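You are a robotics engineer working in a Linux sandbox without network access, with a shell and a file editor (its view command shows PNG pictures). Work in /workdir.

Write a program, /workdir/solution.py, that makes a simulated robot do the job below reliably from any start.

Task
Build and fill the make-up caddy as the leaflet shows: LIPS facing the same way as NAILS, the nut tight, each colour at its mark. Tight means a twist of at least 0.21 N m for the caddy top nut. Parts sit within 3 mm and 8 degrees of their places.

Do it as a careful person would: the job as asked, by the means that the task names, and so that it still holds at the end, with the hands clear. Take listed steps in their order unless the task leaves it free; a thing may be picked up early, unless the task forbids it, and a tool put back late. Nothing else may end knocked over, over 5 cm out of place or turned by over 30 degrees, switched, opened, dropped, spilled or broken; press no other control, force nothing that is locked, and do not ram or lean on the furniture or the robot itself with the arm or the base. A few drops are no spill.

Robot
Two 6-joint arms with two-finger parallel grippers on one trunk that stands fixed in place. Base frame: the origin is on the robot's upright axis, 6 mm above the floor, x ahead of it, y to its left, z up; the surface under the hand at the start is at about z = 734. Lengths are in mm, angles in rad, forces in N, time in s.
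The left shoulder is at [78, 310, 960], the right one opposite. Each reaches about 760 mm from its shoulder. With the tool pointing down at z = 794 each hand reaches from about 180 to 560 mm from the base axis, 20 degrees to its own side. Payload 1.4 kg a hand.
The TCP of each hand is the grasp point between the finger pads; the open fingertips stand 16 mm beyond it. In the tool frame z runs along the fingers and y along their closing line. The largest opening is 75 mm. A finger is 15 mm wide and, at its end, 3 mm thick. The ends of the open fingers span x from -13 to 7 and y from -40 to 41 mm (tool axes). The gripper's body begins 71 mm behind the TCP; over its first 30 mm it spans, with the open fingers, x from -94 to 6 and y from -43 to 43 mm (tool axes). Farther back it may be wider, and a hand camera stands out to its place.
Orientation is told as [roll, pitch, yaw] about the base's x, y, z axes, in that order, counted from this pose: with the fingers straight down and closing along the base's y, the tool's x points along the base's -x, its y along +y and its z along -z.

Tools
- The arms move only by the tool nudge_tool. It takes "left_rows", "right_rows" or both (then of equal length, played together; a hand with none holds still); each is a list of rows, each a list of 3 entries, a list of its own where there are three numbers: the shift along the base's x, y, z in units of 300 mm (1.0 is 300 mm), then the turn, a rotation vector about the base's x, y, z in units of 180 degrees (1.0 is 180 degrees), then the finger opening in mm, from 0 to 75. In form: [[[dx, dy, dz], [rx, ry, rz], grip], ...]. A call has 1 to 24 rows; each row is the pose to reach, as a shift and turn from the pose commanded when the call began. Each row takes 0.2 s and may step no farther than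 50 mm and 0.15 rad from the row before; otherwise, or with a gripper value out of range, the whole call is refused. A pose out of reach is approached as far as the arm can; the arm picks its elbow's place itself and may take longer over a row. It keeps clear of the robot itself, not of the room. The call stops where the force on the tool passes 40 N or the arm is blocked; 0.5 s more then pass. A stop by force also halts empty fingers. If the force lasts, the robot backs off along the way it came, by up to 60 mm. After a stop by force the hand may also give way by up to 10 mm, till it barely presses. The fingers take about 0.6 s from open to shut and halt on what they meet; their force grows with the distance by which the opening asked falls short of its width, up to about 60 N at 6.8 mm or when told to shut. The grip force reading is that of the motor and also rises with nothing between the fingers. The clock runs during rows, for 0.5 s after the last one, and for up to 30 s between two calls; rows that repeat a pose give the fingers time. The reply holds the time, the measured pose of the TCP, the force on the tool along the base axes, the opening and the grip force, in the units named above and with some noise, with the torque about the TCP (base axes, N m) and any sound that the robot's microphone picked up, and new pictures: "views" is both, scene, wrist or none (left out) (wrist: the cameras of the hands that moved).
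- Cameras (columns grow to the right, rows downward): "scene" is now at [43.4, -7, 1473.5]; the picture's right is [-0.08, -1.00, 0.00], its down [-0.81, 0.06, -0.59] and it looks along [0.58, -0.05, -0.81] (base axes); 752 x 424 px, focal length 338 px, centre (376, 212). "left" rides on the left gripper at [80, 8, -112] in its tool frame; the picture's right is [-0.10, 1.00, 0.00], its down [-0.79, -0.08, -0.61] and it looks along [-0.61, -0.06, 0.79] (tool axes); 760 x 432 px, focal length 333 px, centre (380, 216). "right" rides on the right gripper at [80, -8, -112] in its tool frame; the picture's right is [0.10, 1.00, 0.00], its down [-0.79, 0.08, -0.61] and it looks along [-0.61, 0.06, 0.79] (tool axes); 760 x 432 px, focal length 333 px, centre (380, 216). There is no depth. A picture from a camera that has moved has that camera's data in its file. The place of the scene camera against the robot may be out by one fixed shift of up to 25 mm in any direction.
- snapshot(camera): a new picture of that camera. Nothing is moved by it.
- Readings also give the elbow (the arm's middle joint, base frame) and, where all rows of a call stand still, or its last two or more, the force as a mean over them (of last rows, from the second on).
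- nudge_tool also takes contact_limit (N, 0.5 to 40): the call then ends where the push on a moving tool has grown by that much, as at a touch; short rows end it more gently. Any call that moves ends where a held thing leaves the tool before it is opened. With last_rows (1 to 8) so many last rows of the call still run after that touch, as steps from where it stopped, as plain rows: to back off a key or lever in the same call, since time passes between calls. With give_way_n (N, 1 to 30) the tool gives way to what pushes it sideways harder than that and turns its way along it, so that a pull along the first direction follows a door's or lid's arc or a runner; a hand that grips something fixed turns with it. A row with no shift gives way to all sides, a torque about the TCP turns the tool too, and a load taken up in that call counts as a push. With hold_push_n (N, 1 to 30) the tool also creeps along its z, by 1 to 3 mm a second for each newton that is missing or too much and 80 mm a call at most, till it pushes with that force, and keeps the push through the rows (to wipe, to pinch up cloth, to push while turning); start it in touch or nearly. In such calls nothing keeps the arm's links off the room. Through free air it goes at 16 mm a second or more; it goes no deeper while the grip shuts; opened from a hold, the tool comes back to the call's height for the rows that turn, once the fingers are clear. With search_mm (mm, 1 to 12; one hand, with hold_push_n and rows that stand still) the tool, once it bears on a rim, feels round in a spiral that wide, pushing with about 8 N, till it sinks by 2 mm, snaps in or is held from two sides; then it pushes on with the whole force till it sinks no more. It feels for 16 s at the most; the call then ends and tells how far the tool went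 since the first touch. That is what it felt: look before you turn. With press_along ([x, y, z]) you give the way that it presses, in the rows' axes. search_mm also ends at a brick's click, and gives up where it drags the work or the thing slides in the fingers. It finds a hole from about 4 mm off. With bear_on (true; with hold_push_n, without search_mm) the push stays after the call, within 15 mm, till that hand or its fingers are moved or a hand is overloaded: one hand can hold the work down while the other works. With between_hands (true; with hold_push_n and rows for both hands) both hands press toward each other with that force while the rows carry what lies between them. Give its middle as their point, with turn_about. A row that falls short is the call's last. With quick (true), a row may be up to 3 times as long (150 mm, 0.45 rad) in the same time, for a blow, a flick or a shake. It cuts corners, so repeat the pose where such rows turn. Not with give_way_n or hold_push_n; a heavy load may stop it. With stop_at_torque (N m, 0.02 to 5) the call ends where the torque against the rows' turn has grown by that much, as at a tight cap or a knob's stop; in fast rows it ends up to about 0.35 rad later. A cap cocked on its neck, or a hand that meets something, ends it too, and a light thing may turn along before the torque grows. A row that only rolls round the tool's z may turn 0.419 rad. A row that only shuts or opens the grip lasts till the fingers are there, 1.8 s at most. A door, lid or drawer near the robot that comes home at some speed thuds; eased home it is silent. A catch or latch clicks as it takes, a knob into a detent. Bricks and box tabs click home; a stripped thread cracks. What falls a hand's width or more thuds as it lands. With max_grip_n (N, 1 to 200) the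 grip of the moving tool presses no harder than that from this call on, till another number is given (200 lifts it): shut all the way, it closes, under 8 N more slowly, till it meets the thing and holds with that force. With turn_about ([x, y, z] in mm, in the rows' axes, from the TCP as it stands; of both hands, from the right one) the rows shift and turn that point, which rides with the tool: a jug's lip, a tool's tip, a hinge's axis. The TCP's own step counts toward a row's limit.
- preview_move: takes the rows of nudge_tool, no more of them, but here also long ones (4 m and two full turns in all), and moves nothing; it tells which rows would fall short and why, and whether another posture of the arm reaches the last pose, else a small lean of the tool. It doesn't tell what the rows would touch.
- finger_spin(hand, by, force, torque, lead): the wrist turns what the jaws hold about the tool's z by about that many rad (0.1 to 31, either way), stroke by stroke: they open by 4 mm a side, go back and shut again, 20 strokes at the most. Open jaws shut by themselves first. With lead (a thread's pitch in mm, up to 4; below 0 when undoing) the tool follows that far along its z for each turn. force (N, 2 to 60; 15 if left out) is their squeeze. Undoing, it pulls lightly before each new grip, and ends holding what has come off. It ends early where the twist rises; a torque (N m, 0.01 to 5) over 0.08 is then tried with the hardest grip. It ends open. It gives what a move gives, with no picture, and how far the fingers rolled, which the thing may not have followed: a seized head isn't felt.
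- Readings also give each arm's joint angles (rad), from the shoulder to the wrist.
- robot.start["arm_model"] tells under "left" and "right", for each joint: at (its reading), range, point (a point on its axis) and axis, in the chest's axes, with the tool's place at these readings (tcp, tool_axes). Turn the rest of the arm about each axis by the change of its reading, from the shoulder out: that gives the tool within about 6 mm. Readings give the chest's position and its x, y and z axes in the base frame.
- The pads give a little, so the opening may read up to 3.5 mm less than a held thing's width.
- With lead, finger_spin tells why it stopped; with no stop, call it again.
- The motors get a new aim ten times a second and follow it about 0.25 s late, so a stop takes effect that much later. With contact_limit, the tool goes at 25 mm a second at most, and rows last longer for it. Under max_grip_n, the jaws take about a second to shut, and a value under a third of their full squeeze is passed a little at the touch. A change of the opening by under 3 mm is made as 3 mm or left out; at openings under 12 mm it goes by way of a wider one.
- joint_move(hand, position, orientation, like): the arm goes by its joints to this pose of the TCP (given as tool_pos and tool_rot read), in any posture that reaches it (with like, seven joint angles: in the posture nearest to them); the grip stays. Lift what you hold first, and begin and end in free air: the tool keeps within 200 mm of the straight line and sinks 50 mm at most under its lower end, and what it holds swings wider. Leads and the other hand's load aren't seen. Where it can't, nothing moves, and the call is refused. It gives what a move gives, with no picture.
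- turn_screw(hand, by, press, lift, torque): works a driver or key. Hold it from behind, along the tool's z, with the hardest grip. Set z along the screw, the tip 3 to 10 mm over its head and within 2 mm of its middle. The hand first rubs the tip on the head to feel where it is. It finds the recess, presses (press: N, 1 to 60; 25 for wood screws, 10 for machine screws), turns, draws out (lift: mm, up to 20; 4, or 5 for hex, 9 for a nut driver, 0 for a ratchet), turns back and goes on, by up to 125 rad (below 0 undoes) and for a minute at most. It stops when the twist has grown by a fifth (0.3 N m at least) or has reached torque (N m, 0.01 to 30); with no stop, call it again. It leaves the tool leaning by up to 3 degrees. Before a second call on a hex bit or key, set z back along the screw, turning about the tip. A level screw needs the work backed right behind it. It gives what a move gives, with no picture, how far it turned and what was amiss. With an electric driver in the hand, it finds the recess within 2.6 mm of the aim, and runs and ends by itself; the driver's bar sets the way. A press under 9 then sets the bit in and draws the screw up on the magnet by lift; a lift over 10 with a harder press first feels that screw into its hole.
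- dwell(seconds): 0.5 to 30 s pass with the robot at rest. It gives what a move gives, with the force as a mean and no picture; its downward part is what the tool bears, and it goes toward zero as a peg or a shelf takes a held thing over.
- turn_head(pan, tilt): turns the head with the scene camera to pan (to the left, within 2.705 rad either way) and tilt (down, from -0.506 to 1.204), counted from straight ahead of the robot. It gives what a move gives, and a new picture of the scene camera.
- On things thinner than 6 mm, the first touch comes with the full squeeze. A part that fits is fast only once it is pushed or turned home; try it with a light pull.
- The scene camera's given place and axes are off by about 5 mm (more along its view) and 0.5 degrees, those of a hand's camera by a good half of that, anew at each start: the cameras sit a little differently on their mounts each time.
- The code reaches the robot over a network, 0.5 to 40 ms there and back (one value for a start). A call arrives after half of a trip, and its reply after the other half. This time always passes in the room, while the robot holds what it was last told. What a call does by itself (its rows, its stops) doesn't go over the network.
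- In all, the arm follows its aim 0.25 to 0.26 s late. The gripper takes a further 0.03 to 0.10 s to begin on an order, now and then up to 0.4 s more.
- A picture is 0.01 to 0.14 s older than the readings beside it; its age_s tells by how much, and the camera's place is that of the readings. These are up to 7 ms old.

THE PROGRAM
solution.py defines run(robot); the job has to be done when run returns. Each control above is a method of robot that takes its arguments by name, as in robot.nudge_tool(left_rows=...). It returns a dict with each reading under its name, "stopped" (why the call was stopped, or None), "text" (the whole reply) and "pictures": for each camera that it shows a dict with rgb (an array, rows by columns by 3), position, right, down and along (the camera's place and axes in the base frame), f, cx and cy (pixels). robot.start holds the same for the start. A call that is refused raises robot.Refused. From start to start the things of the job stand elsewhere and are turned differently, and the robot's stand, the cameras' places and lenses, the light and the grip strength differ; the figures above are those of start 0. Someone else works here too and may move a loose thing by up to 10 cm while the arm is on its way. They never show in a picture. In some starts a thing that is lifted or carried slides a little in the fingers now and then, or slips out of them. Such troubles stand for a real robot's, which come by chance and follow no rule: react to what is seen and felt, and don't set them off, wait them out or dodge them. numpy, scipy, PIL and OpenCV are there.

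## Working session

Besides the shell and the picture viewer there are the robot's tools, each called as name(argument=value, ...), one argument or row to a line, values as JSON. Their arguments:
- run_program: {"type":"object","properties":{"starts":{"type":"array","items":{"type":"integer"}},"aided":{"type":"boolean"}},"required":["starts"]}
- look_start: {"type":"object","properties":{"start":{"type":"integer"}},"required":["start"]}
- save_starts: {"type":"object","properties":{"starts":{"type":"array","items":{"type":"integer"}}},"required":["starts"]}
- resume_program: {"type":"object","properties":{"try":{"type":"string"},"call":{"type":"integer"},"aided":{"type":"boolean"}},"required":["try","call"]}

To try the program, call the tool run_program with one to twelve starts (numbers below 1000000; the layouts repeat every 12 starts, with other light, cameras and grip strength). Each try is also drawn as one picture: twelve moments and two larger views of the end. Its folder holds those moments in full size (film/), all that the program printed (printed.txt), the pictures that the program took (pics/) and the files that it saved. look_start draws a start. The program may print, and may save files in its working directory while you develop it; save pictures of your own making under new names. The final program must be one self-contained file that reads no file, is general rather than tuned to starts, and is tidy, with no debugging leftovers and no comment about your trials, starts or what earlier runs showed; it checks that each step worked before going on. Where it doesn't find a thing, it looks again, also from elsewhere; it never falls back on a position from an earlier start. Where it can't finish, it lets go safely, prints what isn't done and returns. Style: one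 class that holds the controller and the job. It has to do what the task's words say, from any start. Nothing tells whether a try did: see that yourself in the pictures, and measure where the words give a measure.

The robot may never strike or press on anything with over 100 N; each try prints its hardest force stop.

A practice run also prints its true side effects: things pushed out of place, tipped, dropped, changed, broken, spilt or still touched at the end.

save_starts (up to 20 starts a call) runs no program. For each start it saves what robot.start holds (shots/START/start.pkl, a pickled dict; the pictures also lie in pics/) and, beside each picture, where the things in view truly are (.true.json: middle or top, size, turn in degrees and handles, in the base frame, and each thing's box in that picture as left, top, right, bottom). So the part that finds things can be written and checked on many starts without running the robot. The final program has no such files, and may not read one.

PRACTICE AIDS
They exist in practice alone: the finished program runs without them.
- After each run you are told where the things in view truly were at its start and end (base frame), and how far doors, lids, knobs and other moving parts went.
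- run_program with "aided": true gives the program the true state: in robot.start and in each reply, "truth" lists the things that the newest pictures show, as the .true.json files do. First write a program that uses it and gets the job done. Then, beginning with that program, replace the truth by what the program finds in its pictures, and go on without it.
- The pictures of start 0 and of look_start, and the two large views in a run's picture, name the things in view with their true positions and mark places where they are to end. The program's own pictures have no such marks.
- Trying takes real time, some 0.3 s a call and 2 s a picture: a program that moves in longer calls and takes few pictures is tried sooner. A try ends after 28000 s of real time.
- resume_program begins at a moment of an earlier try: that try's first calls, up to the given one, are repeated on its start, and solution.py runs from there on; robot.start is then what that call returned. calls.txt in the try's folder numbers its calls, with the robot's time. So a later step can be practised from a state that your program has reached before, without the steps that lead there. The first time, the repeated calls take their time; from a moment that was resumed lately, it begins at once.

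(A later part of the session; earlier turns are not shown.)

```bash
cd /workdir/dev/src; cat p4.py
```

```text
# ---------------------------------------------------------------- room to move

ROBOT_BOXES = np.array([[-100, 0, 875, 275, 430, 35], [-100, 0, 1200, 220, 200, 350]], float)
AWKWARD = 5.5  # how much dearer than the best pick a way of handling may be before a better one is prepared
TABLE_BOX = np.array([[500, 0, -500, 2000, 2000, 500]], float)


def gather_boxes(groups):
    """Joins groups (pose, boxes [centre, half size] in its frame) for box_distance."""
    axes, centres, halves = [], [], []
    for pose, boxes in groups:
        axes += [pose[:3, :3]] * len(boxes)
        centres.append(boxes[:, :3] + pose[:3, 3] @ pose[:3, :3])
        halves.append(boxes[:, 3:])
    return np.array(axes), np.vstack(centres), np.vstack(halves)


def box_distance(boxes, pose, balls, enough=40.0):
    """The least distance between boxes and balls in the frame of pose; below 0 they overlap."""
    axes, centres, halves = boxes
    points = apply(pose, balls[:, :3])
    middle = points.mean(0)
    extent = (norm(points - middle, axis=1) + balls[:, 3]).max()
    near = (np.abs(middle @ axes - centres) - halves).max(1) < extent + enough
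    if not near.any():
        return enough
    out = np.abs(axes[near].transpose(0, 2, 1) @ points.T - centres[near, :, None]) - halves[near, :, None]
    distance = norm(np.maximum(out, 0), axis=1) + np.minimum(out.max(1), 0) - balls[:, 3]
    return min(enough, float(distance.min()))


def fences(tray, side):
    """Boxes that stand for whatever is behind a tray and on its outer side."""
    axes = shift(*tray[:3, 3]) @ turn(Z, wrap(yaw_of(tray), QUARTER))
    return axes, np.array([[310, 0, 150, 100, 300, 150], [0, 250 * side, 58, 135, 100, 58]], float)


def shape_balls(shape):
    return np.c_[shape.coarse.points, shape.coarse.bevel]


class CaddyBuilder:
    """Holds what is known of the room and the robot, drives the arms and does the job."""

    def __init__(self, robot):
        self.robot = robot
        self.frames, self.covariance = [], np.zeros((0, 0))
        self.table = self.add_frame("table", None, shift(z=738), [0, 0, 10, 0, 0, 0])
        self.scene = self.add_frame("scene", None, IDENTITY, np.zeros(6))
        self.arms = [self.add_arm(name) for name in SIDES]
        self.things, self.fences, self.steps = [], [], []
        self.base, = self.add_things("base", base_shape(), ["wood"])
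        self.trays = self.add_things("tray", tray_shape(), ["tray"] * 2)
        self.tier, = self.add_things("tier", tier_shape(), ["wood"])
        self.dividers = self.add_things("divider", divider_shape(), ["wood"] * 4)
        self.nut, = self.add_things("nut", nut_shape(), ["brass"])
        self.varnishes = self.add_things("varnish", varnish_shape(), VARNISH_POCKETS)
        self.lipsticks = self.add_things("lipstick", lipstick_shape(), ["lipstick"] * 6)

    # ------------------------------------------------------------ the estimate

    def add_frame(self, name, parent, pose, sigma, **more):
        """A pose against a parent frame, whose error is a part of the filter's state."""
        count = len(self.covariance)
        self.covariance = block_diag(self.covariance, spread(sigma)) if count else spread(sigma)
        self.frames.append(Record(index=slice(count, count + 6), name=name, parent=parent, pose=pose,
                                  arm=None, **more))
        return self.frames[-1]

    def add_arm(self, name):
        side, start = SIDES[name], self.robot.start
        q, count = read_joints(start, name), len(self.covariance)
        self.covariance = block_diag(self.covariance, spread(JOINT_ERROR))
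        arm = Record(index=slice(count, count + 6), name=name, side=side, q=q, command=q, offsets=np.zeros(6),
                     droop=np.zeros(6), gap=start[name + "_finger_gap"], opening=75.0, held=None, grasp=None,
                     busy=True, rest=side * max(0.0, -q[0]))
        arm.shoulder = self.add_frame("shoulder", None, shoulder_pose(side) @ turn(Y, -0.013),
                                      [9, 3, 2, 0.002, 0.006, 0.001])
        arm.tool = self.add_frame("tool", arm.shoulder, IDENTITY, np.zeros(6))
        arm.tool.arm = arm
        mount = inverse(shoulder_pose(side) @ arm_chain(side, q)[0]) @ camera_pose(start["pictures"][name])
        arm.camera = self.add_frame(name, arm.tool, mount, [2, 2, 3, 0.003, 0.003, 0.003])
        return arm

    def add_things(self, kind, shape, colours):
        things = [self.add_frame(f"{colour} {kind}" if len(set(colours)) > 1 else kind, self.table, IDENTITY,
                                 np.zeros(6), kind=kind, shape=shape, colour=colour, fit=None, found=False,
                                 known=False, sightings=0, area=None, fallen=False, tints=[])
                  for colour in colours]
        self.things += things
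        return things

    def true_joints(self, arm):
        return arm.q + arm.offsets + arm_sag(arm.side, arm.q) + JOINT_PLAY * np.tanh((arm.q - arm.command) / 0.003)

    def pose(self, frame):
        """Where a frame is thought to be, in the robot's base frame."""
        if frame is None:
            return IDENTITY
        link = arm_chain(frame.arm.side, self.true_joints(frame.arm))[0] if frame.arm else IDENTITY
        return self.pose(frame.parent) @ link @ frame.pose

    def place_of(self, frame):
        return self.pose(frame)[:3, 3]

    def relative(self, origin, frame):
        return inverse(self.pose(origin)) @ self.pose(frame)

    def on_table(self, pose):
        return shift(*pose[:2, 3], self.place_of(self.table)[Z]) @ turn(Z, yaw_of(pose))

    def riders(self, thing):
        """A thing and all that sits on it."""
        return [thing] + [rider for other in self.things if other.parent is thing for rider in self.riders(other)]

    def placed(self, thing):
        """Whether a thing has been found, and so has what it sits on."""
        return thing.found and (thing.parent not in self.things or self.placed(thing.parent))

    def sensitivity(self, origin, frame):
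        """How the state's errors move a frame against another, as a twist in its own axes."""
        slope = np.zeros((6, len(self.covariance)))
        for link, sign in ((frame, 1), (origin, -1)):
            while link is not None:
                slope[:, link.index] += sign * adjoint(self.pose(link))
                if link.arm:
                    jacobian = arm_jacobian(link.arm.side, self.true_joints(link.arm))
                    slope[:, link.arm.index] += sign * adjoint(self.pose(link.parent)) @ jacobian
                link = link.parent
        return adjoint(inverse(self.pose(frame))) @ slope

    def put(self, frame, parent, pose, covariance):
        """Starts a frame's estimate afresh at a pose in the base frame."""
        frame.parent, frame.pose = parent, inverse(self.pose(parent)) @ pose
        self.forget(frame, covariance)

    def rehang(self, frame, parent):
        """Ties a frame to another parent, keeping what is known of it."""
        change = np.eye(len(self.covariance))
        change[frame.index] = self.sensitivity(parent, frame)
        frame.parent, frame.pose = parent, self.relative(parent, frame)
        self.covariance = change @ self.covariance @ change.T

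    def forget(self, part, covariance):
        self.covariance[part.index] = self.covariance[:, part.index] = 0
        self.loosen(part, covariance)

    def loosen(self, part, covariance):
        self.covariance[part.index, part.index] += covariance

    def read(self, reply, moved=None):
        for arm in self.arms:
            if arm.name + "_joint angles" in reply:
                q = read_joints(reply, arm.name)
                travel = np.abs(q - arm.q).max()
                arm.q, arm.gap = q, reply[arm.name + "_finger_gap"]
                if travel > 0.004 or arm is moved:
                    self.loosen(arm, travel * spread(JOINT_ERROR / 25))
                    self.loosen(arm.shoulder, travel * spread([0.3, 0.3, 0.3, 0, 0, 0]))
                    arm.tool.pose = IDENTITY
                    root = adjoint(inverse(arm_chain(arm.side, q)[0])) @ arm_jacobian(arm.side, q) * JOINT_WOBBLE
                    self.forget(arm.tool, root @ root.T + spread([0.25] * 3 + [0.001] * 3))

    # ------------------------------------------------------------ looking

    def blockers(self, view, without):
        into = inverse(self.pose(view.camera))
        return [(into @ self.pose(thing), thing.shape) for thing in self.things
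                if self.placed(thing) and thing is not without]

    def expect(self, view, frame, shape):
        """A frame's pose before a camera, the covariance of that pose, and how it depends on the state."""
        slope = self.sensitivity(view.camera, frame)
        floor = spread([0.1] * 3 + [0.15 / shape.size] * 3, shift(*shape.centre))
        return self.relative(view.camera, frame), slope @ self.covariance @ slope.T + floor, slope

    def allow_for(self, view, thing, upset):
        """Loosens a thing's estimate by a covariance if the view fits clearly better with it."""
        (expected, prior, _), blockers = self.expect(view, thing, thing.shape), self.blockers(view, thing)
        calm, moved = (fit_shape(view, thing.shape, thing.colour, expected, covariance, blockers)
                       for covariance in (prior, prior + upset))
        if calm and moved and moved.quality > GOOD_FIT and moved.edges > calm.edges + 0.1:
            self.loosen(thing, upset)

    def measure(self, view, frame, shape, colour, blockers, start=None):
        """Fits a frame's shape where it is expected, and corrects the estimate by a good fit."""
        expected, prior, slope = self.expect(view, frame, shape)
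        if start is None:
            fit = fit_shape(view, shape, colour, expected, prior, blockers)
        else:
            fit = refine(view, shape, colour, expected, prior, start, blockers)
        if fit and frame is self.base:
            matches = [spot_match(view, shape, fit.pose @ turn(Z, k * QUARTER), blockers) for k in range(4)]
            fit.quality *= max(matches) < 0.8 or matches[0] > 0.3 or not matches[0]
        if fit and fit.quality > GOOD_FIT:
            stiffness = np.linalg.inv(prior)
            gain = self.covariance @ slope.T @ stiffness
            self.covariance -= gain @ (prior - np.linalg.inv(stiffness + fit.information)) @ gain.T
            self.covariance = (self.covariance + self.covariance.T) / 2
            step = gain @ fit.twist
            for part in self.frames:
                part.pose = part.pose @ from_twist(step[part.index])
            for arm in self.arms:
                arm.offsets = arm.offsets + step[arm.index]
        return fit

    def sees(self, view, thing, start=None):
        """Measures a thing in a view and tells whether it is there."""
        blockers = self.blockers(view, thing)
        thing.fit = self.measure(view, thing, thing.shape, thing.colour, blockers, start)
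        if not self.in_sight(thing):
            return False
        thing.sightings += thing.fit.quality > SURE_FIT and thing.fit.share > 0.4
        index, weight = visible_skin(view, thing.shape, thing.fit.pose, blockers)
        sides = view.soft[index][(weight > 0.1) & (np.abs(thing.shape.skin[:, 5]) < 0.5)]
        if len(sides) > 2:
            thing.tints.append(np.median(sides, axis=0) / view.white)
        return True

    @staticmethod
    def in_sight(thing):
        return bool(thing.fit and thing.fit.quality > GOOD_FIT)

    def should_show(self, thing):
        """Whether the last view had to show a loose thing well."""
        return thing.parent is self.table and thing.fit and (thing.fit.share > 0.5 or thing.fit.length > 500)

    def picture(self, arm=None):
        camera = arm.camera if arm else self.scene
        view = make_view(self.robot.snapshot(camera=camera.name)["pictures"][camera.name])
        view.camera = camera
        for each in self.arms:
            cover_hand(view, self.relative(camera, each.tool), each.gap)
            if each is not arm:
                cover_balls(view, inverse(self.pose(camera)), self.arm_balls(each)[1 if arm else 0:])
        return view

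    def support(self, thing, points):
        """The height over the table of what a thing would rest on at these points."""
        if thing.parent is self.base:
            return np.full(len(points), TIER_SEAT)
        height = np.zeros(len(points))
        floor = RAIL_TOP if thing is self.tier else TRAY_FLOOR
        for below, top in [(tray, floor) for tray in self.trays] + [(self.base, BASE_TOP)]:
            if below.found and thing.kind not in ("base", "tray"):
                local = apply(inverse(self.pose(below)), points)
                height[(np.abs(local[:, :2]) < below.shape.boxes[:, 3:5].max(0)).all(1)] = top
        return height

    def candidates(self, view, thing, rest, near, radius, depth):
        """Poses of a thing, resting as in rest, that put its middle on a pixel of its colour."""
        shape, camera, table = thing.shape, self.pose(view.camera), self.place_of(self.table)[Z]
        rows, columns = np.nonzero(colour_map(view, thing.colour) > 0.6)
        rays = pixel_rays(view, rows, columns) @ camera[:3, :3].T
        centre = apply(rest, shape.centre)
        cell, places = shape.size / 16, []
        for height in (0.0, TRAY_FLOOR, RAIL_TOP, BASE_TOP, TIER_SEAT):
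            distance = (table + height + centre[Z] - camera[Z, 3]) / np.minimum(rays[:, Z], -1e-3)
            points = camera[:3, 3] + rays * distance[:, None]
            points = points[(distance < depth[rows, columns]) & (norm(points[:, :2] - near[:2], axis=1) < radius)
                            & (self.support(thing, points) == height)]
            places.append(level(np.unique(np.rint(points[:, :2] / cell), axis=0) * cell, table + height))
        period = 2 * math.pi / (shape.turns if rest[Z, Z] > 0.9 else 1)
        turns = [turn(Z, yaw) @ shift(*-centre[:2]) @ rest for yaw in np.arange(0, period - 0.01, 10 * DEG)]
        places = np.vstack(places)
        poses = np.tile(turns, (len(places), 1, 1))
        poses[:, :3, 3] += places.repeat(len(turns), 0)
        return poses

    def best_match(self, view, thing, rests, area, others):
        """The best fit of a thing within an area that keeps out of the boxes of others and off its twins."""
        shape, camera, (near, radius) = thing.shape, self.pose(view.camera), area
        into, blockers = inverse(camera), self.blockers(view, thing)
        depth = depth_map(view, blockers)
        core = shape_balls(shape) if not shape.spots else np.r_[shape.centre, 0][None]
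        load = [(self.relative(thing, rider), rider.shape) for rider in self.riders(thing)[1:]]
        twins = [apply(self.pose(twin), shape.centre) for twin in self.things
                 if twin.found and twin.kind == thing.kind and twin is not thing]
        rise, lean = {"tier": (10, 0.15), "base": (8, 0.015 + 0.03 * thing.known), "tray": (3, 0.015)}.get(thing.kind, (2, 0.025))
        scale = max(2.0, shape.size * view.f / norm(near - camera[:3, 3]) / 28)
        matches = []
        for rest in rests:
            poses = self.candidates(view, thing, rest, near, radius, depth)
            if len(poses):
                poses = poses[np.argsort(-rate_poses(view, shape, thing.colour, into @ poses, scale, depth))[:1500]]
            for _ in range(8 if shape.size > 150 else 5):
                if not len(poses):
                    break
                pose = poses[0]
                poses = poses[(norm(poses[:, :3, 3] - pose[:3, 3], axis=1) > shape.size / 8)
                              | (poses[:, :3, X] @ pose[:3, X] < 0.9)]
                axes = inverse(pose) @ shift(*apply(pose, shape.centre))
                prior = spread([shape.size / 25 + rise / 2] * 2 + [rise, lean, lean, 0.1], axes)
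                hiding = blockers + [(into @ pose @ at, rider) for at, rider in load]
                fit = fit_shape(view, shape, thing.colour, into @ pose, prior, hiding, depth)
                if (fit and fit.share > 0.3 and box_distance(others, camera @ fit.pose, core) > -3 * rise
                        and all(norm(apply(camera @ fit.pose, shape.centre) - twin) > shape.size / 5 for twin in twins)):
                    matches.append(Record(fit=fit, pose=pose, blockers=hiding))
        return max(matches, key=lambda match: match.fit.quality + 0.2 * match.fit.share, default=None)

    def hunt(self, view, thing, bar=SURE_FIT):
        """Searches a view for a thing and takes it into the estimate. A covered base is found by its tier."""
        marker = self.tier if self.tier.parent is thing else thing
        shape, mount = marker.shape, self.relative(thing, marker)
        others = self.obstacles(without=self.riders(thing) + self.trays)
        match = self.best_match(view, marker, [IDENTITY], thing.area, others)
        thing.fit = match and match.fit
        if not match or match.fit.quality < bar:
            return False
        facing = IDENTITY
        if shape.spots:
            ahead, back = (spot_match(view, shape, match.fit.pose @ turn(Z, angle), match.blockers)
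                           for angle in (0, math.pi))
            habit = 0.6 * math.cos(yaw_of(match.pose) - yaw_of(self.pose(marker))) if thing.known else 0.0
            if max(ahead, back) < 0.55 and abs(ahead - back + habit) < 0.5:
                return False
            facing = turn(Z, math.pi * (ahead - back + habit < 0))
        pose = match.pose @ facing @ inverse(mount)
        pose = self.on_table(pose) if thing is self.base else pose
        axes = inverse(pose) @ shift(*apply(pose, thing.shape.centre))
        rise, lean = {"tier": (10, 0.15), "tray": (6, 0.03)}.get(thing.kind, (0.4, 0.6 / thing.shape.size))
        if thing is self.base and thing.known and tilt_of(self.pose(view.camera) @ match.fit.pose) > 2 * DEG:
            rise, lean = 8, 0.06
        self.put(thing, self.table, pose, spread([60, 60, rise, lean, lean, 0.5], axes))
        thing.sightings, thing.tints, thing.found = 0, [], True
        thing.found = self.sees(view, marker, match.fit.pose @ facing)
        thing.known |= thing.found
        return thing.found

    def observe(self, view):
        """Measures all that a hand's camera shows, and searches the view for what is missing."""
        arm, shown = view.camera.parent.arm, []
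        self.loosen(self.tier, spread([0, 0, 0, 0, 0, 0.03 * (self.tier.parent is self.base)]))
        for thing in self.things:
            thing.fit = None
            if self.placed(thing) and thing.kind != "tray":
                line = outline(view, thing.shape, self.relative(view.camera, thing), self.blockers(view, thing))
                if line.share > 0.3 or line.length > 250:
                    shown.append((line.length, thing))
        shown = [thing for _, thing in sorted(shown, key=lambda entry: -entry[0])]
        if arm.held:
            self.allow_for(view, arm.held, spread([4, 0.2, 4, 0.005, 0.12, 0.005], arm.grasp.pose))
        missed = [thing for thing in shown if not self.sees(view, thing)]
        if missed and all(thing in missed for thing in shown if thing is not arm.held):
            self.loosen(arm.tool, 9 * self.covariance[arm.tool.index, arm.tool.index])
        for thing in missed:
            if self.should_show(thing):
                self.loosen(thing, spread([2, 2, 0.2, 0.005, 0.005, 3 / thing.shape.size]))
            if not self.sees(view, thing) and self.should_show(thing):
                if thing.sightings < 2 and thing is not self.base:
                    thing.found = thing.known = False
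                elif thing.fit.quality < 0.4 and not (self.tier.parent is thing and self.in_sight(self.tier)):
                    thing.found, thing.area = False, (self.place_of(thing), 170)
        for bar in (0.82, SURE_FIT):
            absent = []
            for thing in self.things:
                hopeful = bar > SURE_FIT or self.in_sight(thing) or not thing.fit
                if thing.area and not thing.found and hopeful and thing.name not in absent:
                    absent += [] if self.hunt(view, thing, bar) else [thing.name]

    def look(self, arm):
        self.observe(self.picture(arm))

    def calibrate_camera(self, arm):
        """Finds the hand camera's true place on the hand from the outline of the fingers."""
        for gap in (75, 30, 52):
            self.grip(arm, gap)
            view = self.picture(arm)
            view.covered[3:-3, 3:-3] = 0
            self.measure(view, arm.tool, finger_shape(arm.gap, arm.camera.pose[Y, 3]), None, [])

    # ------------------------------------------------------------ moving

    def solve(self, arm, pose, margin=0.03):
        """The command that brings the tool truly to a pose, or None."""
        q = arm_joints(arm.side, inverse(arm.shoulder.pose) @ pose)
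        if q is None:
            return None
        q = q - arm.offsets + arm.droop
        if (q < JOINT_RANGE[0] + margin).any() or (q > JOINT_RANGE[1] - margin).any():
            return None
        return q - arm_sag(arm.side, q)

    def tool_at(self, arm, command):
        q = command - arm.droop
        return arm.shoulder.pose @ arm_chain(arm.side, q + arm.offsets + arm_sag(arm.side, q))[0]

    def leaned(self, arm, pose, pivot=None, margin=0.1, most=70):
        """The pose, tipped about pivot toward or away from the shoulder till it is in reach, or None."""
        pivot = pose[:3, 3] if pivot is None else pivot
        axes = shift(*pivot) @ turn(Z, self.heading(arm, pivot))
        local = inverse(axes) @ pose
        for angle in sorted(np.arange(-min(most, 30), most + 1, 1.5), key=abs):
            tipped = axes @ turn(Y, -angle * DEG) @ local
            if self.solve(arm, tipped, margin) is not None:
                return tipped
        return None

    def play(self, arm, commands, **options):
        """Plays one row for each joint command. Tells whether all of them ran."""
        for first in range(0, len(commands), 24):
            batch, start = commands[first:first + 24], arm_chain(arm.side, arm.command)[0]
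            poses = [arm_chain(arm.side, q)[0] for q in batch]
            rows = [[((pose[:3, 3] - start[:3, 3]) / 300).tolist(),
                     (to_twist(pose @ inverse(start))[3:] / math.pi).tolist(), arm.opening] for pose in poses]
            reply = self.robot.nudge_tool(**{arm.name + "_rows": rows}, **options)
            arm.command = batch[-1]
            self.read(reply, arm)
            if reply["stopped"] or any("out of reach" in key for key in reply):
                arm.command = arm.q
                return False
        return True

    def ramp(self, arm, start, end, step):
        """Joint commands from start to end, at most step mm (or as many fifths of a degree) apart."""
        count = 1
        while True:
            commands = np.linspace(start, end, count + 1)
            poses = [arm_chain(arm.side, q)[0] for q in commands]
            twists = np.array([to_twist(inverse(a) @ b) for a, b in zip(poses, poses[1:])])
            worst = max(norm(twists[:, :3], axis=1).max(), 300 * norm(twists[:, 3:], axis=1).max()) / step
            if worst <= 1:
                return list(commands[1:])
            count = max(count + 1, int(count * worst))

    def grip(self, arm, opening):
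        arm.opening = float(opening)
        self.play(arm, [arm.command] * 3)

    def obstacles(self, arm=None, without=(), extra=()):
        """Boxes round all that is known; for an arm, round the other arm too."""
        groups = [(IDENTITY, ROBOT_BOXES), (self.pose(self.table), TABLE_BOX), *self.fences, *extra]
        groups += [(self.pose(thing), thing.shape.boxes) for thing in self.things
                   if thing.known and not thing.parent.arm and thing not in without]
        if arm:
            balls = self.arm_balls(self.other(arm))
            groups.append((IDENTITY, np.c_[balls, balls[:, 3], balls[:, 3]]))
        return gather_boxes(groups)

    def other(self, arm):
        return self.arms[arm is self.arms[0]]

    def arm_balls(self, arm):
        """A whole arm, roughly, as balls in the base frame."""
        tool, joints, _ = arm_chain(arm.side, self.true_joints(arm))
        hand = np.array([[0, 0, -10, 42], [-42, 0, -75, 62], [-44, 0, -130, 48], [75, 0, -125, 36]])
        links = np.vstack([np.linspace(a, b, 6) for a, b in zip(joints[1:3], joints[2:4])] + [joints[4]])
        points = apply(arm.shoulder.pose, np.vstack([apply(tool, hand[:, :3]), links]))
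        return np.c_[points, np.r_[hand[:, 3], np.full(len(links), 48)]]

    def load_balls(self, arm):
        balls = hand_balls(arm.side, round(max(arm.gap, arm.opening)))
        if arm.held:
            load = shape_balls(arm.held.shape)
            balls = np.vstack([balls, np.c_[apply(arm.held.pose, load[:, :3]), load[:, 3]]])
        return balls

    def travel(self, arm, pose, step=40.0):
        """Goes to a pose by the lowest way that keeps clear of everything."""
        boxes, balls = self.obstacles(arm), self.load_balls(arm)
        start, (goal,) = self.tool_at(arm, arm.command), self.commands_for(arm, [pose])
        ends = [(end[:3, 3], box_distance(boxes, end, balls) - 2) for end in (start, pose)]
        low, best = min(start[Z, 3], pose[Z, 3]), None
        for height in low + np.array([0, 40, 80, 120, 160, 210, 270]):
            vias = [self.leaned(arm, shift(z=height - end[Z, 3]) @ end) for end in (start, pose)
                    if height > end[Z, 3] + 5]
            corners = [arm.command] + [self.solve(arm, via) for via in vias if via is not None] + [goal]
            lack = 0.0
            for a, b in zip(corners, corners[1:]):
                for q in self.ramp(arm, a, b, 20):
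                    at = self.tool_at(arm, q)
                    wanted = min([25.0] + [room + 0.1 * norm(at[:2, 3] - place[:2]) for place, room in ends])
                    lack = max(lack, wanted - box_distance(boxes, at, balls))
            if best is None or lack < best[0] - 1:
                best = lack, corners
            if lack < 1:
                break
        commands = []
        for a, b in zip(best[1], best[1][1:]):
            commands += self.ramp(arm, a, b, step) + [b]
        return self.play(arm, commands)

    def heading(self, arm, point):
        x, y, _ = point - arm.shoulder.pose[:3, 3]
        return math.atan2(y, x)

    def park(self, arm):
        """Folds an arm up, its camera toward the base. It stays over the table, where the room is known."""
        target = self.place_of(self.base) + 60 * UP
        outward = min(arm.side * arm.rest, arm.side * self.heading(arm, target) + 1.25)
        wrists = product(np.linspace(0.9, 1.4, 4), np.linspace(0.9, 2.24, 9), np.linspace(-1.8, 1.8, 13))
        poses = [self.tool_at(arm, np.r_[-outward, FOLDED, wrist]) for wrist in wrists]
        sights = np.array([unit(apply(inverse(pose @ arm.camera.pose), target)) for pose in poses])
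        self.travel(arm, poses[np.argmax(sights @ PAST_FINGERS - 0.06 * np.array(poses)[:, Z, Z])])

    def engage(self, arm):
        """Clears the work area of the other arm."""
        if self.other(arm).busy:
            self.park(self.other(arm))
        arm.busy, self.other(arm).busy = True, False

    def point_at(self, arm, point, distance, yaw=0.0, tilt=0.0):
        """Puts a point into the free part of a hand's view (yaw counts from the arm's heading), if it can."""
        pose = pointing(point, self.heading(arm, point) + yaw, tilt) @ shift(0.4 * distance - 35, 0, -distance)
        pose = self.leaned(arm, pose, point)
        if pose is not None and box_distance(self.obstacles(arm), pose, self.load_balls(arm)) > 25:
            return self.travel(arm, pose)
        return False
```

```bash
cd /workdir/dev/src; sed -n 112,225p p2.py
```

```text
             for colour, (x, y) in VARNISH_POCKETS.items()]
    pieces = [prism(rounded(210, 200, 11.8), 2.6, BASE_TOP, foot=0.3),
              prism(rectangle(8.2, 8.2), BASE_TOP, POST_TOP - 1.9, bevel=1.9, foot=0, painted=0),
              prism(ring(3.85, corners=12), POST_TOP, STUD_TOP, foot=0, painted=0)]
    pieces += [drawing(rectangle(31.29, 31.29, *at), BASE_TOP) for at in VARNISH_POCKETS.values()]
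    pieces += [drawing(ring(8, *at[:2], corners=12), BASE_TOP, 0.5) for _, at in spots]
    for at in (50, -50):
        pieces += [drawing(rectangle(72.8, 6.55, x=at), BASE_TOP), drawing(rectangle(6.55, 72.8, y=at), BASE_TOP)]
    return make_shape(pieces, 5, [(0, 0, 210, 200, 0, BASE_TOP), (0, 0, 12, 12, 0, STUD_TOP)], 2, spots)


def tier_shape():
    spots = [(colour, (x, np.sign(y) * 44.7, TIER_TOP)) for colour, (x, y) in LIPSTICK_POCKETS.items()]
    pieces = [prism(rounded(120.7, 100.5, 8.5), 0.33, TIER_TOP, foot=0.5),
              drawing(rectangle(12.23, 12.23), TIER_TOP)]
    pieces += [drawing(rectangle(20.67, 20.67, *at), TIER_TOP) for at in LIPSTICK_POCKETS.values()]
    pieces += [drawing(rectangle(21.5, 5.7, *at[:2]), TIER_TOP, 0.2) for _, at in spots]
    return make_shape(pieces, 3.3, [(0, 0, 120, 100, 0, 18)], 2, spots)


def divider_shape():
    face = np.array([[-35, 0, 1], [35, 0, 1], [35, 0, 39.27], [-3.1, 0, 83.7], [-35, 0, 83.7]])
    steps = [(-17, 0, 38, 6, 0, 85), (7, 0, 10, 6, 0, 76), (18, 0, 12, 6, 0, 64), (30, 0, 12, 6, 0, 50)]
    return make_shape([solid(face + [0, 2.22, 0], face - [0, 2.22, 0], bevel=0.97)], 2.5, steps)


def varnish_shape():
    return make_shape([prism(rectangle(23.6, 23.6), 3.2, 37.2, bevel=3.2),
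                       solid(level(ring(8.25), 42), level(ring(7), 74.07), foot=0.5, painted=0)],
                      2.2, [(0, 0, 30, 30, 0, 41), (0, 0, 15, 15, 0, 74)], 4)


def lipstick_shape():
    band = [(apply(side, np.array([10.1, -8, z])), apply(side, np.array([10.1, 8, z])), side[:3, X], side[:3, X], 0.0, 0.6)
            for side in (turn(Z, k * QUARTER) for k in range(4)) for z in (26.5, 30.5)]
    return make_shape([prism(rectangle(16.6, 16.6), 1.7, 72.5, bevel=1.7, foot=0.7, painted=1), (band, [], [])],
                      2.2, [(0, 0, 20, 20, 0, 74.2)], 4)


def nut_shape():
    return make_shape([prism(ring(13.2, corners=24), 6, 25.4, bevel=0.56, foot=0.5)], 2.5,
                      [(0, 0, 26, 26, 0, 26)], 24)


def tray_shape(width=229, depth=270):
    boxes = [(0, 0, width, depth, 0, TRAY_FLOOR)]
    for sign in (1, -1):
        boxes += [(sign * (width / 2 - 4), 0, 8, depth, 0, 16), (0, sign * (depth / 2 - 4), width, 8, 0, 16)]
    edges, skin, _ = prism(rounded(width, depth, 14), 5, 16)
    return make_shape([(edges, [point for point in skin if point[5] > 0.9], [])], 6, boxes, 2)


def finger_shape(gap, camera_y):
    """The edges of the fingers that the hand's camera sees."""
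    front = np.array([[6.54, 3.45, 12], [6.62, 5, 3], [6.48, 6.5, -5], [6.86, 7.61, -12], [6.86, 10.59, -19],
                      [6.9, 14.32, -28], [6.95, 17.63, -36], [6.88, 21.06, -44]])
    back = np.array([[-9.5, 0, 10], [-18.31, 0.08, 0], [-29.51, 0.94, -12], [-40.42, 1.68, -24],
                     [-50.21, 2.18, -36]])
    tip = np.array([[7, 0.2, 15.05], [7, 2.2, 15.05]])
    edges = []
    for sign in (1, -1):
        for line, weight in ((front, 1), (tip, 3), (back, gap / 2 - sign * camera_y > 8)):
            line = (line + [0, gap / 2, 0]) * [1, sign, 1]
            edges += [(a, b, -UP, -UP, 0.0, weight) for a, b in zip(line, line[1:])]
    shape = make_shape([(edges, [], [])], 2.5)
    shape.coarse = shape.fine
    return shape


def entry_pose(kind, signs, height, back=0.0, dip=0.0):
    """A part's pose over its seat, by shares set back from the corner with these signs and dipped to it."""
    corner, margin, angles = np.array(ENTRIES[kind][1:4]) * signs
    dipped = turn_about(np.r_[corner, 0], dip * DEG * np.array([-angles[Y], angles[X], 0]))
    return shift(*-back * margin, height) @ dipped


def tier_grasps():
    """The tier is wider than the hand opens, so the fingertips go into its pockets and grip what is between."""
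    walls = [(0, 0, 0, 37.4, 0)]
    for a in (1, -1):
        walls += [(0, 29 * a, 90, 59.4, 0.7), (40 * a, 0, 0, 37.4, 3)]
        for b in (1, -1):
            walls += [(40 * a, 44.8 * b, 0, 10.9, 5), (55.3 * a, 29 * b, 90, 10.0, 5)]
    ways = []
    for (x, y, along, width, cost), yaw, tilt in product(walls, (0, 180), range(0, 61, 5)):
        depth = np.interp(tilt, [0, 30, 45, 60], [7.5, 9.5, 9.5, 7])
        tip = pointing((depth * math.tan(tilt * DEG) - 8.3, 0, TIER_TOP - depth), 0, tilt * DEG)
        ways.append(Record(pose=shift(x, y) @ turn(Z, (along + yaw) * DEG) @ tip @ shift(-7, 0, -15.5),
                           width=width, opening=width + 14, cost=cost + abs(tilt - 15) / 20))
    return ways


@lru_cache(maxsize=None)
def grasps(kind):
    """The ways to hold a thing: the tool's pose in its frame, the width, the opening to come with, a cost."""
    quarters = range(0, 360, 90)
    if kind == "base":
        table = [((0, 0, z), yaw, tilt, 12, 40, (z - 55) / 25 + abs(tilt - 15) / 40)
                 for z, yaw, tilt in product((55, 75, 104, 113), quarters, range(0, 61, 10))]
    elif kind == "divider":
        table = [((x, 0, z), yaw, tilt, 6.2, 24, abs(x + 12) / 20 + abs(tilt - 15) / 25)
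                 for (x, z), yaw, tilt in product(((-20, 71), (-12, 70), (-4, 68), (5, 60)), (0, 180), range(0, 46, 5))]
    elif kind == "varnish":
        table = [((0, 0, 61), yaw, tilt, 15, 42, abs(tilt - 20) / 20)
                 for yaw, tilt in product(range(0, 360, 10), range(10, 61, 5))]
    elif kind == "lipstick":
        table = [((0, 0, 59), yaw, tilt, 20, 40, abs(tilt - 25) / 20) for yaw, tilt in product(quarters, range(10, 61, 5))]
    elif kind == "nut":
        table = [((0, 0, NUT_GRIP), yaw, tilt, 27.5, 52, tilt / 8) for yaw, tilt in product(range(0, 360, 15), range(0, 41, 5))]
    else:
        return tier_grasps()
    return [Record(pose=pointing(point, yaw * DEG, tilt * DEG) @ shift(2 if kind == "nut" else 4), width=width,
                   opening=opening, cost=cost) for point, yaw, tilt, width, opening, cost in table]
```

```bash
cd /workdir/dev/src; cat p5.py p6.py
```

```text
    # ------------------------------------------------------------ finding

    def survey_table(self):
        """Raises the hands out of the scene camera's view, and finds the base and the trays with it."""
        large = [self.base] + self.trays
        for thing in large:
            thing.area = np.array([500.0, 0, 740]), 700
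        for arm in self.arms:
            self.play(arm, self.ramp(arm, arm.command, np.r_[-arm.side * arm.rest, RAISED], 45))
        for pan, tilt in ((0, 1.0), (-0.3, 0.95), (0.3, 0.95), (0, 0.8), (0, 1.15)):
            picture = self.robot.turn_head(pan=pan, tilt=tilt)["pictures"]["scene"]
            self.put(self.scene, None, camera_pose(picture), spread([12, 12, 14, 0.01, 0.01, 0.01]))
            view = self.picture()
            for thing in sorted(large, key=lambda thing: not thing.found):
                if not (thing.found and self.sees(view, thing)):
                    self.hunt(view, thing, 0.74)
            self.trays.sort(key=lambda tray: -self.place_of(tray)[Y])
            if all(thing.found for thing in large):
                return
        raise RuntimeError("the base or a tray was not found")

    def search(self, arm, things):
        """Looks round the things' area, and then farther afield, till each was seen from two sides."""
        views = [(0, 0, 220, 0), (0, 0, 200, 45), (0, 0, 200, -45), (-70, 0, 170, 25), (-70, 0, 170, -25),
                 (70, 0, 170, 25), (70, 0, 170, -25), (0, 0, 170, 80), (0, 0, 170, -80), (0, 110, 220, 10),
                 (0, -110, 220, -10), (-140, 0, 220, 0), (0, 0, 260, 30), (0, 0, 260, -30)]
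        self.engage(arm)
        if not arm.held:
            self.grip(arm, 75)
        for count, (x, y, distance, yaw) in enumerate(views):
            wanted = [thing for thing in things if not thing.found or thing.sightings < 2]
            if not wanted:
                break
            for thing in wanted:
                thing.area = thing.area[0], min(thing.area[1] + 25 * (count > 2), 330)
            point = np.r_[wanted[0].area[0][:2] + [x, y], self.place_of(self.table)[Z] + 40]
            if self.point_at(arm, point, distance, yaw * DEG):
                self.look(arm)
        return all(thing.found for thing in things)

    def calibrate_arm(self, arm):
        """Learns an arm's errors from looking at the base from several sides."""
        middle = self.place_of(self.base) + BASE_TOP * UP
        self.engage(arm)
        self.point_at(arm, middle, 260)
        self.calibrate_camera(arm)
        good = 0
        for distance, yaw in ((260, 0), (210, 50), (210, -50), (300, 25), (300, -25), (350, 0)):
            if good < 3 and self.point_at(arm, middle, distance, yaw * DEG):
                good += self.sees(self.picture(arm), self.base)
        if not good:
            raise RuntimeError(f"the {arm.name} hand's camera does not find the base")

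    def name_lipsticks(self):
        """Gives each lipstick the colour that suits it best beside the others."""
        tints = np.float32([[np.median(thing.tints or [np.ones(3)], axis=0) for thing in self.lipsticks]])
        seen, typical = cv2.cvtColor(tints, cv2.COLOR_RGB2HSV)[0][:, None], np.array(list(LIPSTICK_TINTS.values()))
        cost = (np.abs(wrap(seen[..., 0] - typical[:, 0], 360)) / 8 + np.abs(seen[..., 1] - typical[:, 1]) / 0.12
                + np.abs(np.log(seen[..., 2] / typical[:, 2])) / 0.35)
        for thing, column in zip(self.lipsticks, linear_sum_assignment(cost)[1]):
            thing.colour = list(LIPSTICK_TINTS)[column]
            thing.name = f"{thing.colour} lipstick"

    def survey(self):
        self.survey_table()
        loads = [self.dividers + [self.tier, self.nut], self.lipsticks + self.varnishes]
        for arm, tray in zip(self.arms, self.trays):
            self.fences.append(fences(self.pose(tray), arm.side))
            arm.rest = arm.side * max(arm.side * arm.rest, arm.side * self.heading(arm, self.place_of(tray)))
        for arm, tray, things in list(zip(self.arms, self.trays, loads))[::-1]:
            self.calibrate_arm(arm)
            for thing in things:
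                thing.area = self.place_of(tray), 200 if thing is self.tier else 160
            if not self.search(arm, things):
                raise RuntimeError("not found: " + ", ".join(thing.name for thing in things if not thing.found))
            self.put(tray, self.table, self.on_table(self.pose(tray)), spread(np.zeros(6)))
        self.name_lipsticks()

    # ------------------------------------------------------------ planning

    def effort(self, arm, pose, boxes, opening):
        """What speaks against a tool pose: joints near their ends, and little room round the hand."""
        q = None if pose is None else self.solve(arm, pose)
        if q is None:
            return math.inf
        room = box_distance(boxes, pose, hand_balls(arm.side, round(opening)), 14)
        strain = np.maximum(0, 1 - np.minimum(q - JOINT_RANGE[0], JOINT_RANGE[1] - q) / 0.4)
        return 3 * strain @ strain + ((14 - room) / 6) ** 2 if room > 1.5 else math.inf

    def grasp_pose(self, arm, thing, exact, margin=0.1):
        """The tool's pose nearest to the exact one of a grasp, and the lean between them."""
        pose = self.leaned(arm, exact, margin=margin, most=9 if thing.kind in ("divider", "tier") else 0)
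        return pose, 0.0 if pose is None else norm(to_twist(inverse(exact) @ pose)[3:])

    def picks(self, thing, at=None, gone=()):
        """The ways to pick a thing up where it is (or at a pose), as (cost, arm, grasp), the best first."""
        boxes, at, ways = self.obstacles(without=[thing, *gone]), self.pose(thing) if at is None else at, []
        own = gather_boxes([(IDENTITY, thing.shape.boxes)])
        for arm in self.arms:
            if norm(at[:2, 3] - arm.shoulder.pose[:2, 3]) < 730:
                body = hand_balls(arm.side, 50)
                for grasp in grasps(thing.kind):
                    pose, lean = self.grasp_pose(arm, thing, at @ grasp.pose)
                    cost = grasp.cost + lean / (2 * DEG) + self.effort(arm, pose, boxes, grasp.opening)
                    if cost < math.inf and box_distance(own, grasp.pose, body[body[:, 3] > 0]) > 5:
                        ways.append((cost, arm, grasp))
        return sorted(ways, key=lambda way: way[0])

    def plan(self, picks, goals, boxes, entering=None):
        """The cheapest pick that can also be set down at one of the goals, or led into it as a kind of part."""
        best = Record(cost=math.inf)
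        for cost, arm, grasp in picks:
            if cost >= best.cost:
                break
            for number, goal in enumerate(goals):
                total = cost + self.effort(arm, goal @ grasp.pose, boxes, grasp.width + 8)
                if total < best.cost and entering:
                    total += self.corners(arm, entering, goal, grasp.pose, grasp.width, boxes)[0][0]
                if total < best.cost and self.solve(arm, shift(z=35) @ goal @ grasp.pose, 0.1) is not None:
                    best = Record(cost=total, arm=arm, grasp=grasp, goal=number)
        return best

    def corners(self, arm, kind, goal, hold, width, boxes):
        """The corners of a seat that a part can be led into, as (cost, signs), the handiest first."""
        depth, ways = ENTRIES[kind][0], [(20.0, (0, 0))]
        for signs in product((1, -1), repeat=2) if any(ENTRIES[kind][1]) else [(0, 0)]:
            cost = sum(self.effort(arm, goal @ entry_pose(kind, signs, height, back, 1) @ hold, boxes, width)
                       for height, back in ((depth - 6, 0), (depth + 32, 1)))
            ways.append((cost / 4 + 6 * (kind == "divider" and signs[X] < 0), signs))
        ways = sorted(way for way in ways if way[0] < math.inf)
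        return ways[:-1] or ways

    def list_steps(self):
        """The leaflet's steps. Seats are the equally good poses of a part on its holder."""
        def step(thing, holder, seat):
            seats = [seat @ turn(Z, 2 * math.pi * k / thing.shape.turns) for k in range(thing.shape.turns)]
            return Record(thing=thing, holder=holder, seats=[seat] if thing is self.tier else seats, done=False)

        named = {thing.name: thing for thing in self.things}
        self.dividers.sort(key=lambda thing: self.place_of(thing)[X])
        return ([step(thing, self.base, turn(Z, k * QUARTER) @ shift(50, 0, SLOT_FLOOR))
                 for k, thing in zip((0, 2, 1, 3), self.dividers)]
                + [step(named[colour + " varnish"], self.base, shift(*at, VARNISH_FLOOR))
                   for colour, at in VARNISH_POCKETS.items()]
                + [step(self.tier, self.base, shift(z=TIER_SEAT)), step(self.nut, self.base, shift(z=NUT_SEAT))]
                + [step(named[colour + " lipstick"], self.tier, shift(*at, LIPSTICK_FLOOR))
                   for colour, at in LIPSTICK_POCKETS.items()])

    def work_route(self):
        """The base's route to a place near both shoulders with room to turn, or None if it is well placed."""
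        boxes = self.obstacles(without=self.riders(self.base))
        disc = np.c_[level(ring(141, corners=48), 12), np.zeros(48)]
        left, right = (arm.shoulder.pose[:2, 3] for arm in self.arms)

        def cost(place, margin=11.0):
            room = box_distance(boxes, self.pose(self.table) @ shift(*place), disc)
            return (max(norm(place - left) + 40, norm(place - right)) + 1.2 * max(0, 345 - place[X])
                    + 2 * max(0, 300 - place[X]) + 100 * max(0.0, margin - room))

        here = self.place_of(self.base)[:2]
        for place in sorted(np.array(list(product(range(270, 500, 10), range(-300, 301, 10)))), key=cost):
            if cost(here, 2.0) < cost(place) + 35:
                break
            route = self.drag_route(place)
            if route is not None:
                return route
        return None

    def best_turn(self, steps):
        """The turn of the base that suits these steps best, the first above all."""
        now, riders, options = self.pose(self.base), self.riders(self.base), []
        parts = [step.thing for step in steps]
        picks = [self.picks(thing, gone=parts[:k]) for k, thing in enumerate(parts)]
        for angle in np.arange(-180, 180, 15) * DEG:
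            pose = now @ turn(Z, angle)
            groups = [(pose @ self.relative(self.base, thing), thing.shape.boxes) for thing in riders]
            moved, costs = list(riders), []
            for step, ways in zip(steps, picks):
                holder = pose @ shift(z=TIER_SEAT if step.holder is self.tier else 0)
                moved.append(step.thing)
                boxes = self.obstacles(without=moved, extra=groups)
                way = self.plan(ways, [holder @ seat for seat in step.seats], boxes, step.thing.kind)
                costs.append(min(way.cost - ways[0][0], 9) if ways else 0)
                groups.append((holder @ step.seats[0], step.thing.shape.boxes))
            options.append((sum(costs) + costs[0] + 100 * (costs[0] > AWKWARD) + 1.5 * abs(angle), angle, costs, [w[0][0] if w else 99 for w in picks]))
        self.dbg = min(options, key=lambda option: option[0])
        return min(options, key=lambda option: option[0])[1]

    # ------------------------------------------------------------ fine moves

    def commands_for(self, arm, poses):
        commands = [None if pose is None else self.solve(arm, pose, 0.0) for pose in poses]
        if any(q is None for q in commands):
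            raise RuntimeError("a place is out of reach")
        return commands

    def push(self, arm, point, force, twist=0.0):
        """What must be added to the command for the tool to bear on a point with a force and a twist about z."""
        wrench = adjoint(arm.shoulder.pose).T @ np.r_[force, np.cross(point, force) + 1000 * twist * UP]
        return wrench @ arm_jacobian(arm.side, self.true_joints(arm)) / 1000 / JOINT_STIFFNESS

    def glide(self, arm, poses, step=6.0):
        """Moves slowly through poses, leading each joint by its friction."""
        path = [arm.q + arm.droop]
        for q in self.commands_for(arm, poses):
            path += self.ramp(arm, path[-1], q, step)
        lead = JOINT_FRICTION * np.tanh((path[-1] - path[0]) / 0.005)
        commands = self.ramp(arm, arm.command, path[1] + lead, 20) + [q + lead for q in path[2:] + path[-1:] * 2]
        return self.play(arm, commands + path[-1:])

    def shake(self, arm, command, strength=2.2, rows=16):
        """Comes to rest on a command with a fading shake, which frees the joints of their friction."""
        swings = [strength * (1 - i / rows) * (-1) ** (i // 2) for i in range(rows + 1)]
        commands = [command + swing * TREMBLE for swing in swings]
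        return self.play(arm, self.ramp(arm, arm.command, commands[0], 25) + commands[1:])

    def settle(self, arm, pose, tolerance, tries=2):
        """Brings the tool to a nearby pose as exactly as the readings tell."""
        for _ in range(tries):
            miss = to_twist(inverse(pose) @ self.pose(arm.tool))
            if norm(miss * [1, 1, 0.6, 60, 60, 60]) < tolerance:
                return
            self.shake(arm, *self.commands_for(arm, [pose]))
            arm.droop = np.clip(0.3 * arm.droop + 0.7 * (arm.command - arm.q), -0.05, 0.05)

    def work(self, arm, point, stages, twist=0.0):
        """Goes through stages (tool pose, force on point, rows), trembling to keep the joints free."""
        path = [arm.command]
        for pose, force, rows in stages:
            goal = self.commands_for(arm, [pose])[0] + self.push(arm, point, force, twist)
            goal = np.clip(goal, JOINT_RANGE[0] + 0.012, JOINT_RANGE[1] - 0.012)
            path += list(np.linspace(path[-1], goal, 1 + max(rows, len(self.ramp(arm, path[-1], goal, 20))))[1:])
        return self.play(arm, [q + (-1) ** (i // 2) * TREMBLE for i, q in enumerate(path[1:-1])] + path[-1:])

    def column(self, arm, pose, heights):
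        """Poses straight over a pose, leaned where the reach requires it."""
        return [self.leaned(arm, shift(z=height) @ pose, margin=0.03) for height in heights]

    def rise(self, arm, height):
        return self.glide(arm, self.column(arm, self.pose(arm.tool), np.linspace(0, height, 6)[1:]), 9)

    def relax(self, arm):
        """Commands the arm to where it is, so that it bears on nothing."""
        self.play(arm, self.ramp(arm, arm.command, arm.q, 8))

    # ------------------------------------------------------------ taking and letting go

    def top_of(self, thing):
        return apply(self.pose(thing), thing.shape.coarse.points)[:, Z].max()

    def headroom(self, arm, pose, thing):
        """How far the tool must rise from a pose for the fingers to be over a thing."""
        return self.top_of(thing) + 14 - apply(pose, hand_balls(arm.side, 40)[:48, :3])[:, Z].min()

    def nearest_arm(self, point):
        return min(self.arms, key=lambda arm: norm(point - arm.shoulder.pose[:3, 3]))

    def has_moved(self, thing, before, limit):
        points = thing.shape.coarse.points if thing is not self.nut else thing.shape.centre[None]
        return not thing.found or norm(apply(self.pose(thing), points) - apply(before, points), axis=1).max() > limit

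    def take(self, arm, thing, grasp):
        """Goes over a thing, looks again, lowers the hand and grips. Tells whether it is held."""
        self.engage(arm)
        self.grip(arm, grasp.opening)
        before, (pose, _) = self.pose(thing), self.grasp_pose(arm, thing, self.pose(thing) @ grasp.pose, 0.08)
        height = self.headroom(arm, pose, thing)
        if not self.travel(arm, *self.column(arm, pose, [height + 10])):
            return False
        for heights, tolerance in (([height], 2.0), (np.linspace(height, 0, 6)[1:], 2.5)):
            self.look(arm)
            pose, _ = self.grasp_pose(arm, thing, self.pose(thing) @ grasp.pose, 0.0)
            if pose is None or self.has_moved(thing, before, 10):
                return False
            poses = self.column(arm, pose, heights)
            self.glide(arm, poses)
            self.settle(arm, poses[-1], tolerance, 2 if heights[-1] else 4)
        self.look(arm)
        if self.has_moved(thing, before, 12):
            self.rise(arm, height)
            return False
        self.clasp(arm, thing, grasp)
        if not self.holds(arm):
            self.release(arm, self.table, before, grasp.opening, 5)
        return arm.held is thing

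    def clasp(self, arm, thing, grasp):
        """Shuts the fingers on a thing, which centres it between them."""
        arm.held, arm.grasp = thing, grasp
        self.rehang(thing, arm.tool)
        self.grip(arm, 0)
        thing.pose = shift(y=-(thing.pose @ grasp.pose)[Y, 3]) @ thing.pose
        self.loosen(thing, spread([0.7, 0.5, 0.7, 0.02, 0.015, 0.02], grasp.pose))

    @staticmethod
    def holds(arm):
        return abs(arm.gap - arm.grasp.width + 1) < 3.2

    def release(self, arm, holder, pose, opening, doubt):
        """Lets go of the held thing, which is then near pose on holder, and lifts the hand clear."""
        thing = arm.held
        self.relax(arm)
        self.unclasp(arm, holder, pose, opening, doubt)
        arm.droop = np.zeros(6)
        self.rise(arm, self.headroom(arm, self.pose(arm.tool), thing))

    def unclasp(self, arm, holder, pose, opening, doubt):
        thing, arm.held = arm.held, None
        self.grip(arm, opening)
        rise, lean = (0.5, 0.003) if holder is self.table else (2.0, 0.02)
        self.put(thing, holder, pose, spread([doubt, doubt, rise, lean, lean, 0.02 + 2 * doubt / thing.shape.size]))
        thing.area = pose[:3, 3], 170

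    # ------------------------------------------------------------ the base

    def drag_route(self, place):
        """Places along which the base can slide to place past the trays, or None."""
        pose = self.pose(self.base)
        boxes = self.obstacles(without=self.riders(self.base))
        rim = shape_balls(self.base.shape)[self.base.shape.coarse.points[:, Z] < 3] + [0, 0, 10, 0]
        start, routes = pose[:2, 3], []
        for via in [start + (place - start) / 2] + [start + r * way for r in (50, 100, 150) for way in ring(1, corners=24)]:
            route = np.vstack([np.linspace(a, b, 2 + int(norm(b - a) / 22))[1:] for a, b in ((start, via), (via, place))])
            room = np.array([box_distance(boxes, shift(*point - start) @ pose, rim, 28) for point in route])
            if min(room) > min(5.0, box_distance(boxes, pose, rim) - 1):
                routes.append((norm(via - start) + norm(place - via) + 0.3 * np.sum((28 - room) ** 2), route))
        return min(routes, key=lambda route: route[0])[1] if routes else None

    def slide_base(self, poses):
        """Slides the base by its post through poses, bearing part of its weight. Tells whether it got hold of it."""
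        riders = self.riders(self.base)
        way = self.plan(self.picks(self.base), poses[-1:], self.obstacles(without=riders))
        if way.cost == math.inf or not self.take(way.arm, self.base, way.grasp):
            return False
        arm, pull = way.arm, np.zeros(3)
        hold = inverse(poses[0]) @ self.pose(arm.tool)
        for goal in poses[1:] + poses[-1:] * 2:
            aim = self.leaned(arm, goal @ hold, margin=0.0, most=3)
            if aim is None or not self.work(arm, goal[:3, 3], [(aim, np.r_[pull[:2], 2.5], 5)], pull[2]):
                break
            now = self.pose(arm.tool) @ inverse(hold)
            pull += np.r_[0.2 * (goal[:2, 3] - now[:2, 3]), 5 * wrap(yaw_of(goal) - yaw_of(now))]
            pull = np.clip(pull, [-10, -10, -1], [10, 10, 1])
        post = self.pose(arm.tool) @ inverse(hold) @ shift(z=hold[Z, 3])
        self.release(arm, self.table, self.on_table(post), 45, 5)
        self.point_at(arm, self.place_of(self.base), 190)
        self.look(arm)
        return True

    def bring_base(self):
        """Slides the base within reach of both hands and turns it to suit the work. Tells whether it moved."""
        before = self.pose(self.base)
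        for _ in range(8):
            self.locate(self.base)
            pose = self.pose(self.base)
            route = self.work_route()
            if route is not None:
                self.slide_base([pose] + [shift(*point - pose[:2, 3]) @ pose for point in route])
                continue
            angle = self.best_turn([step for step in self.steps if not step.done])
            if abs(angle) < 5 * DEG:
                break
            angle /= math.ceil(abs(angle) / (100 * DEG))
            self.slide_base([pose @ turn(Z, part) for part in np.linspace(0, angle, 2 + int(abs(angle) / 0.25))])
        return self.has_moved(self.base, before, 10)

    def locate(self, thing):
        if not thing.found and not self.search(self.nearest_arm(thing.area[0]), [thing]):
            raise RuntimeError(f"the {thing.name} was not found again")
```

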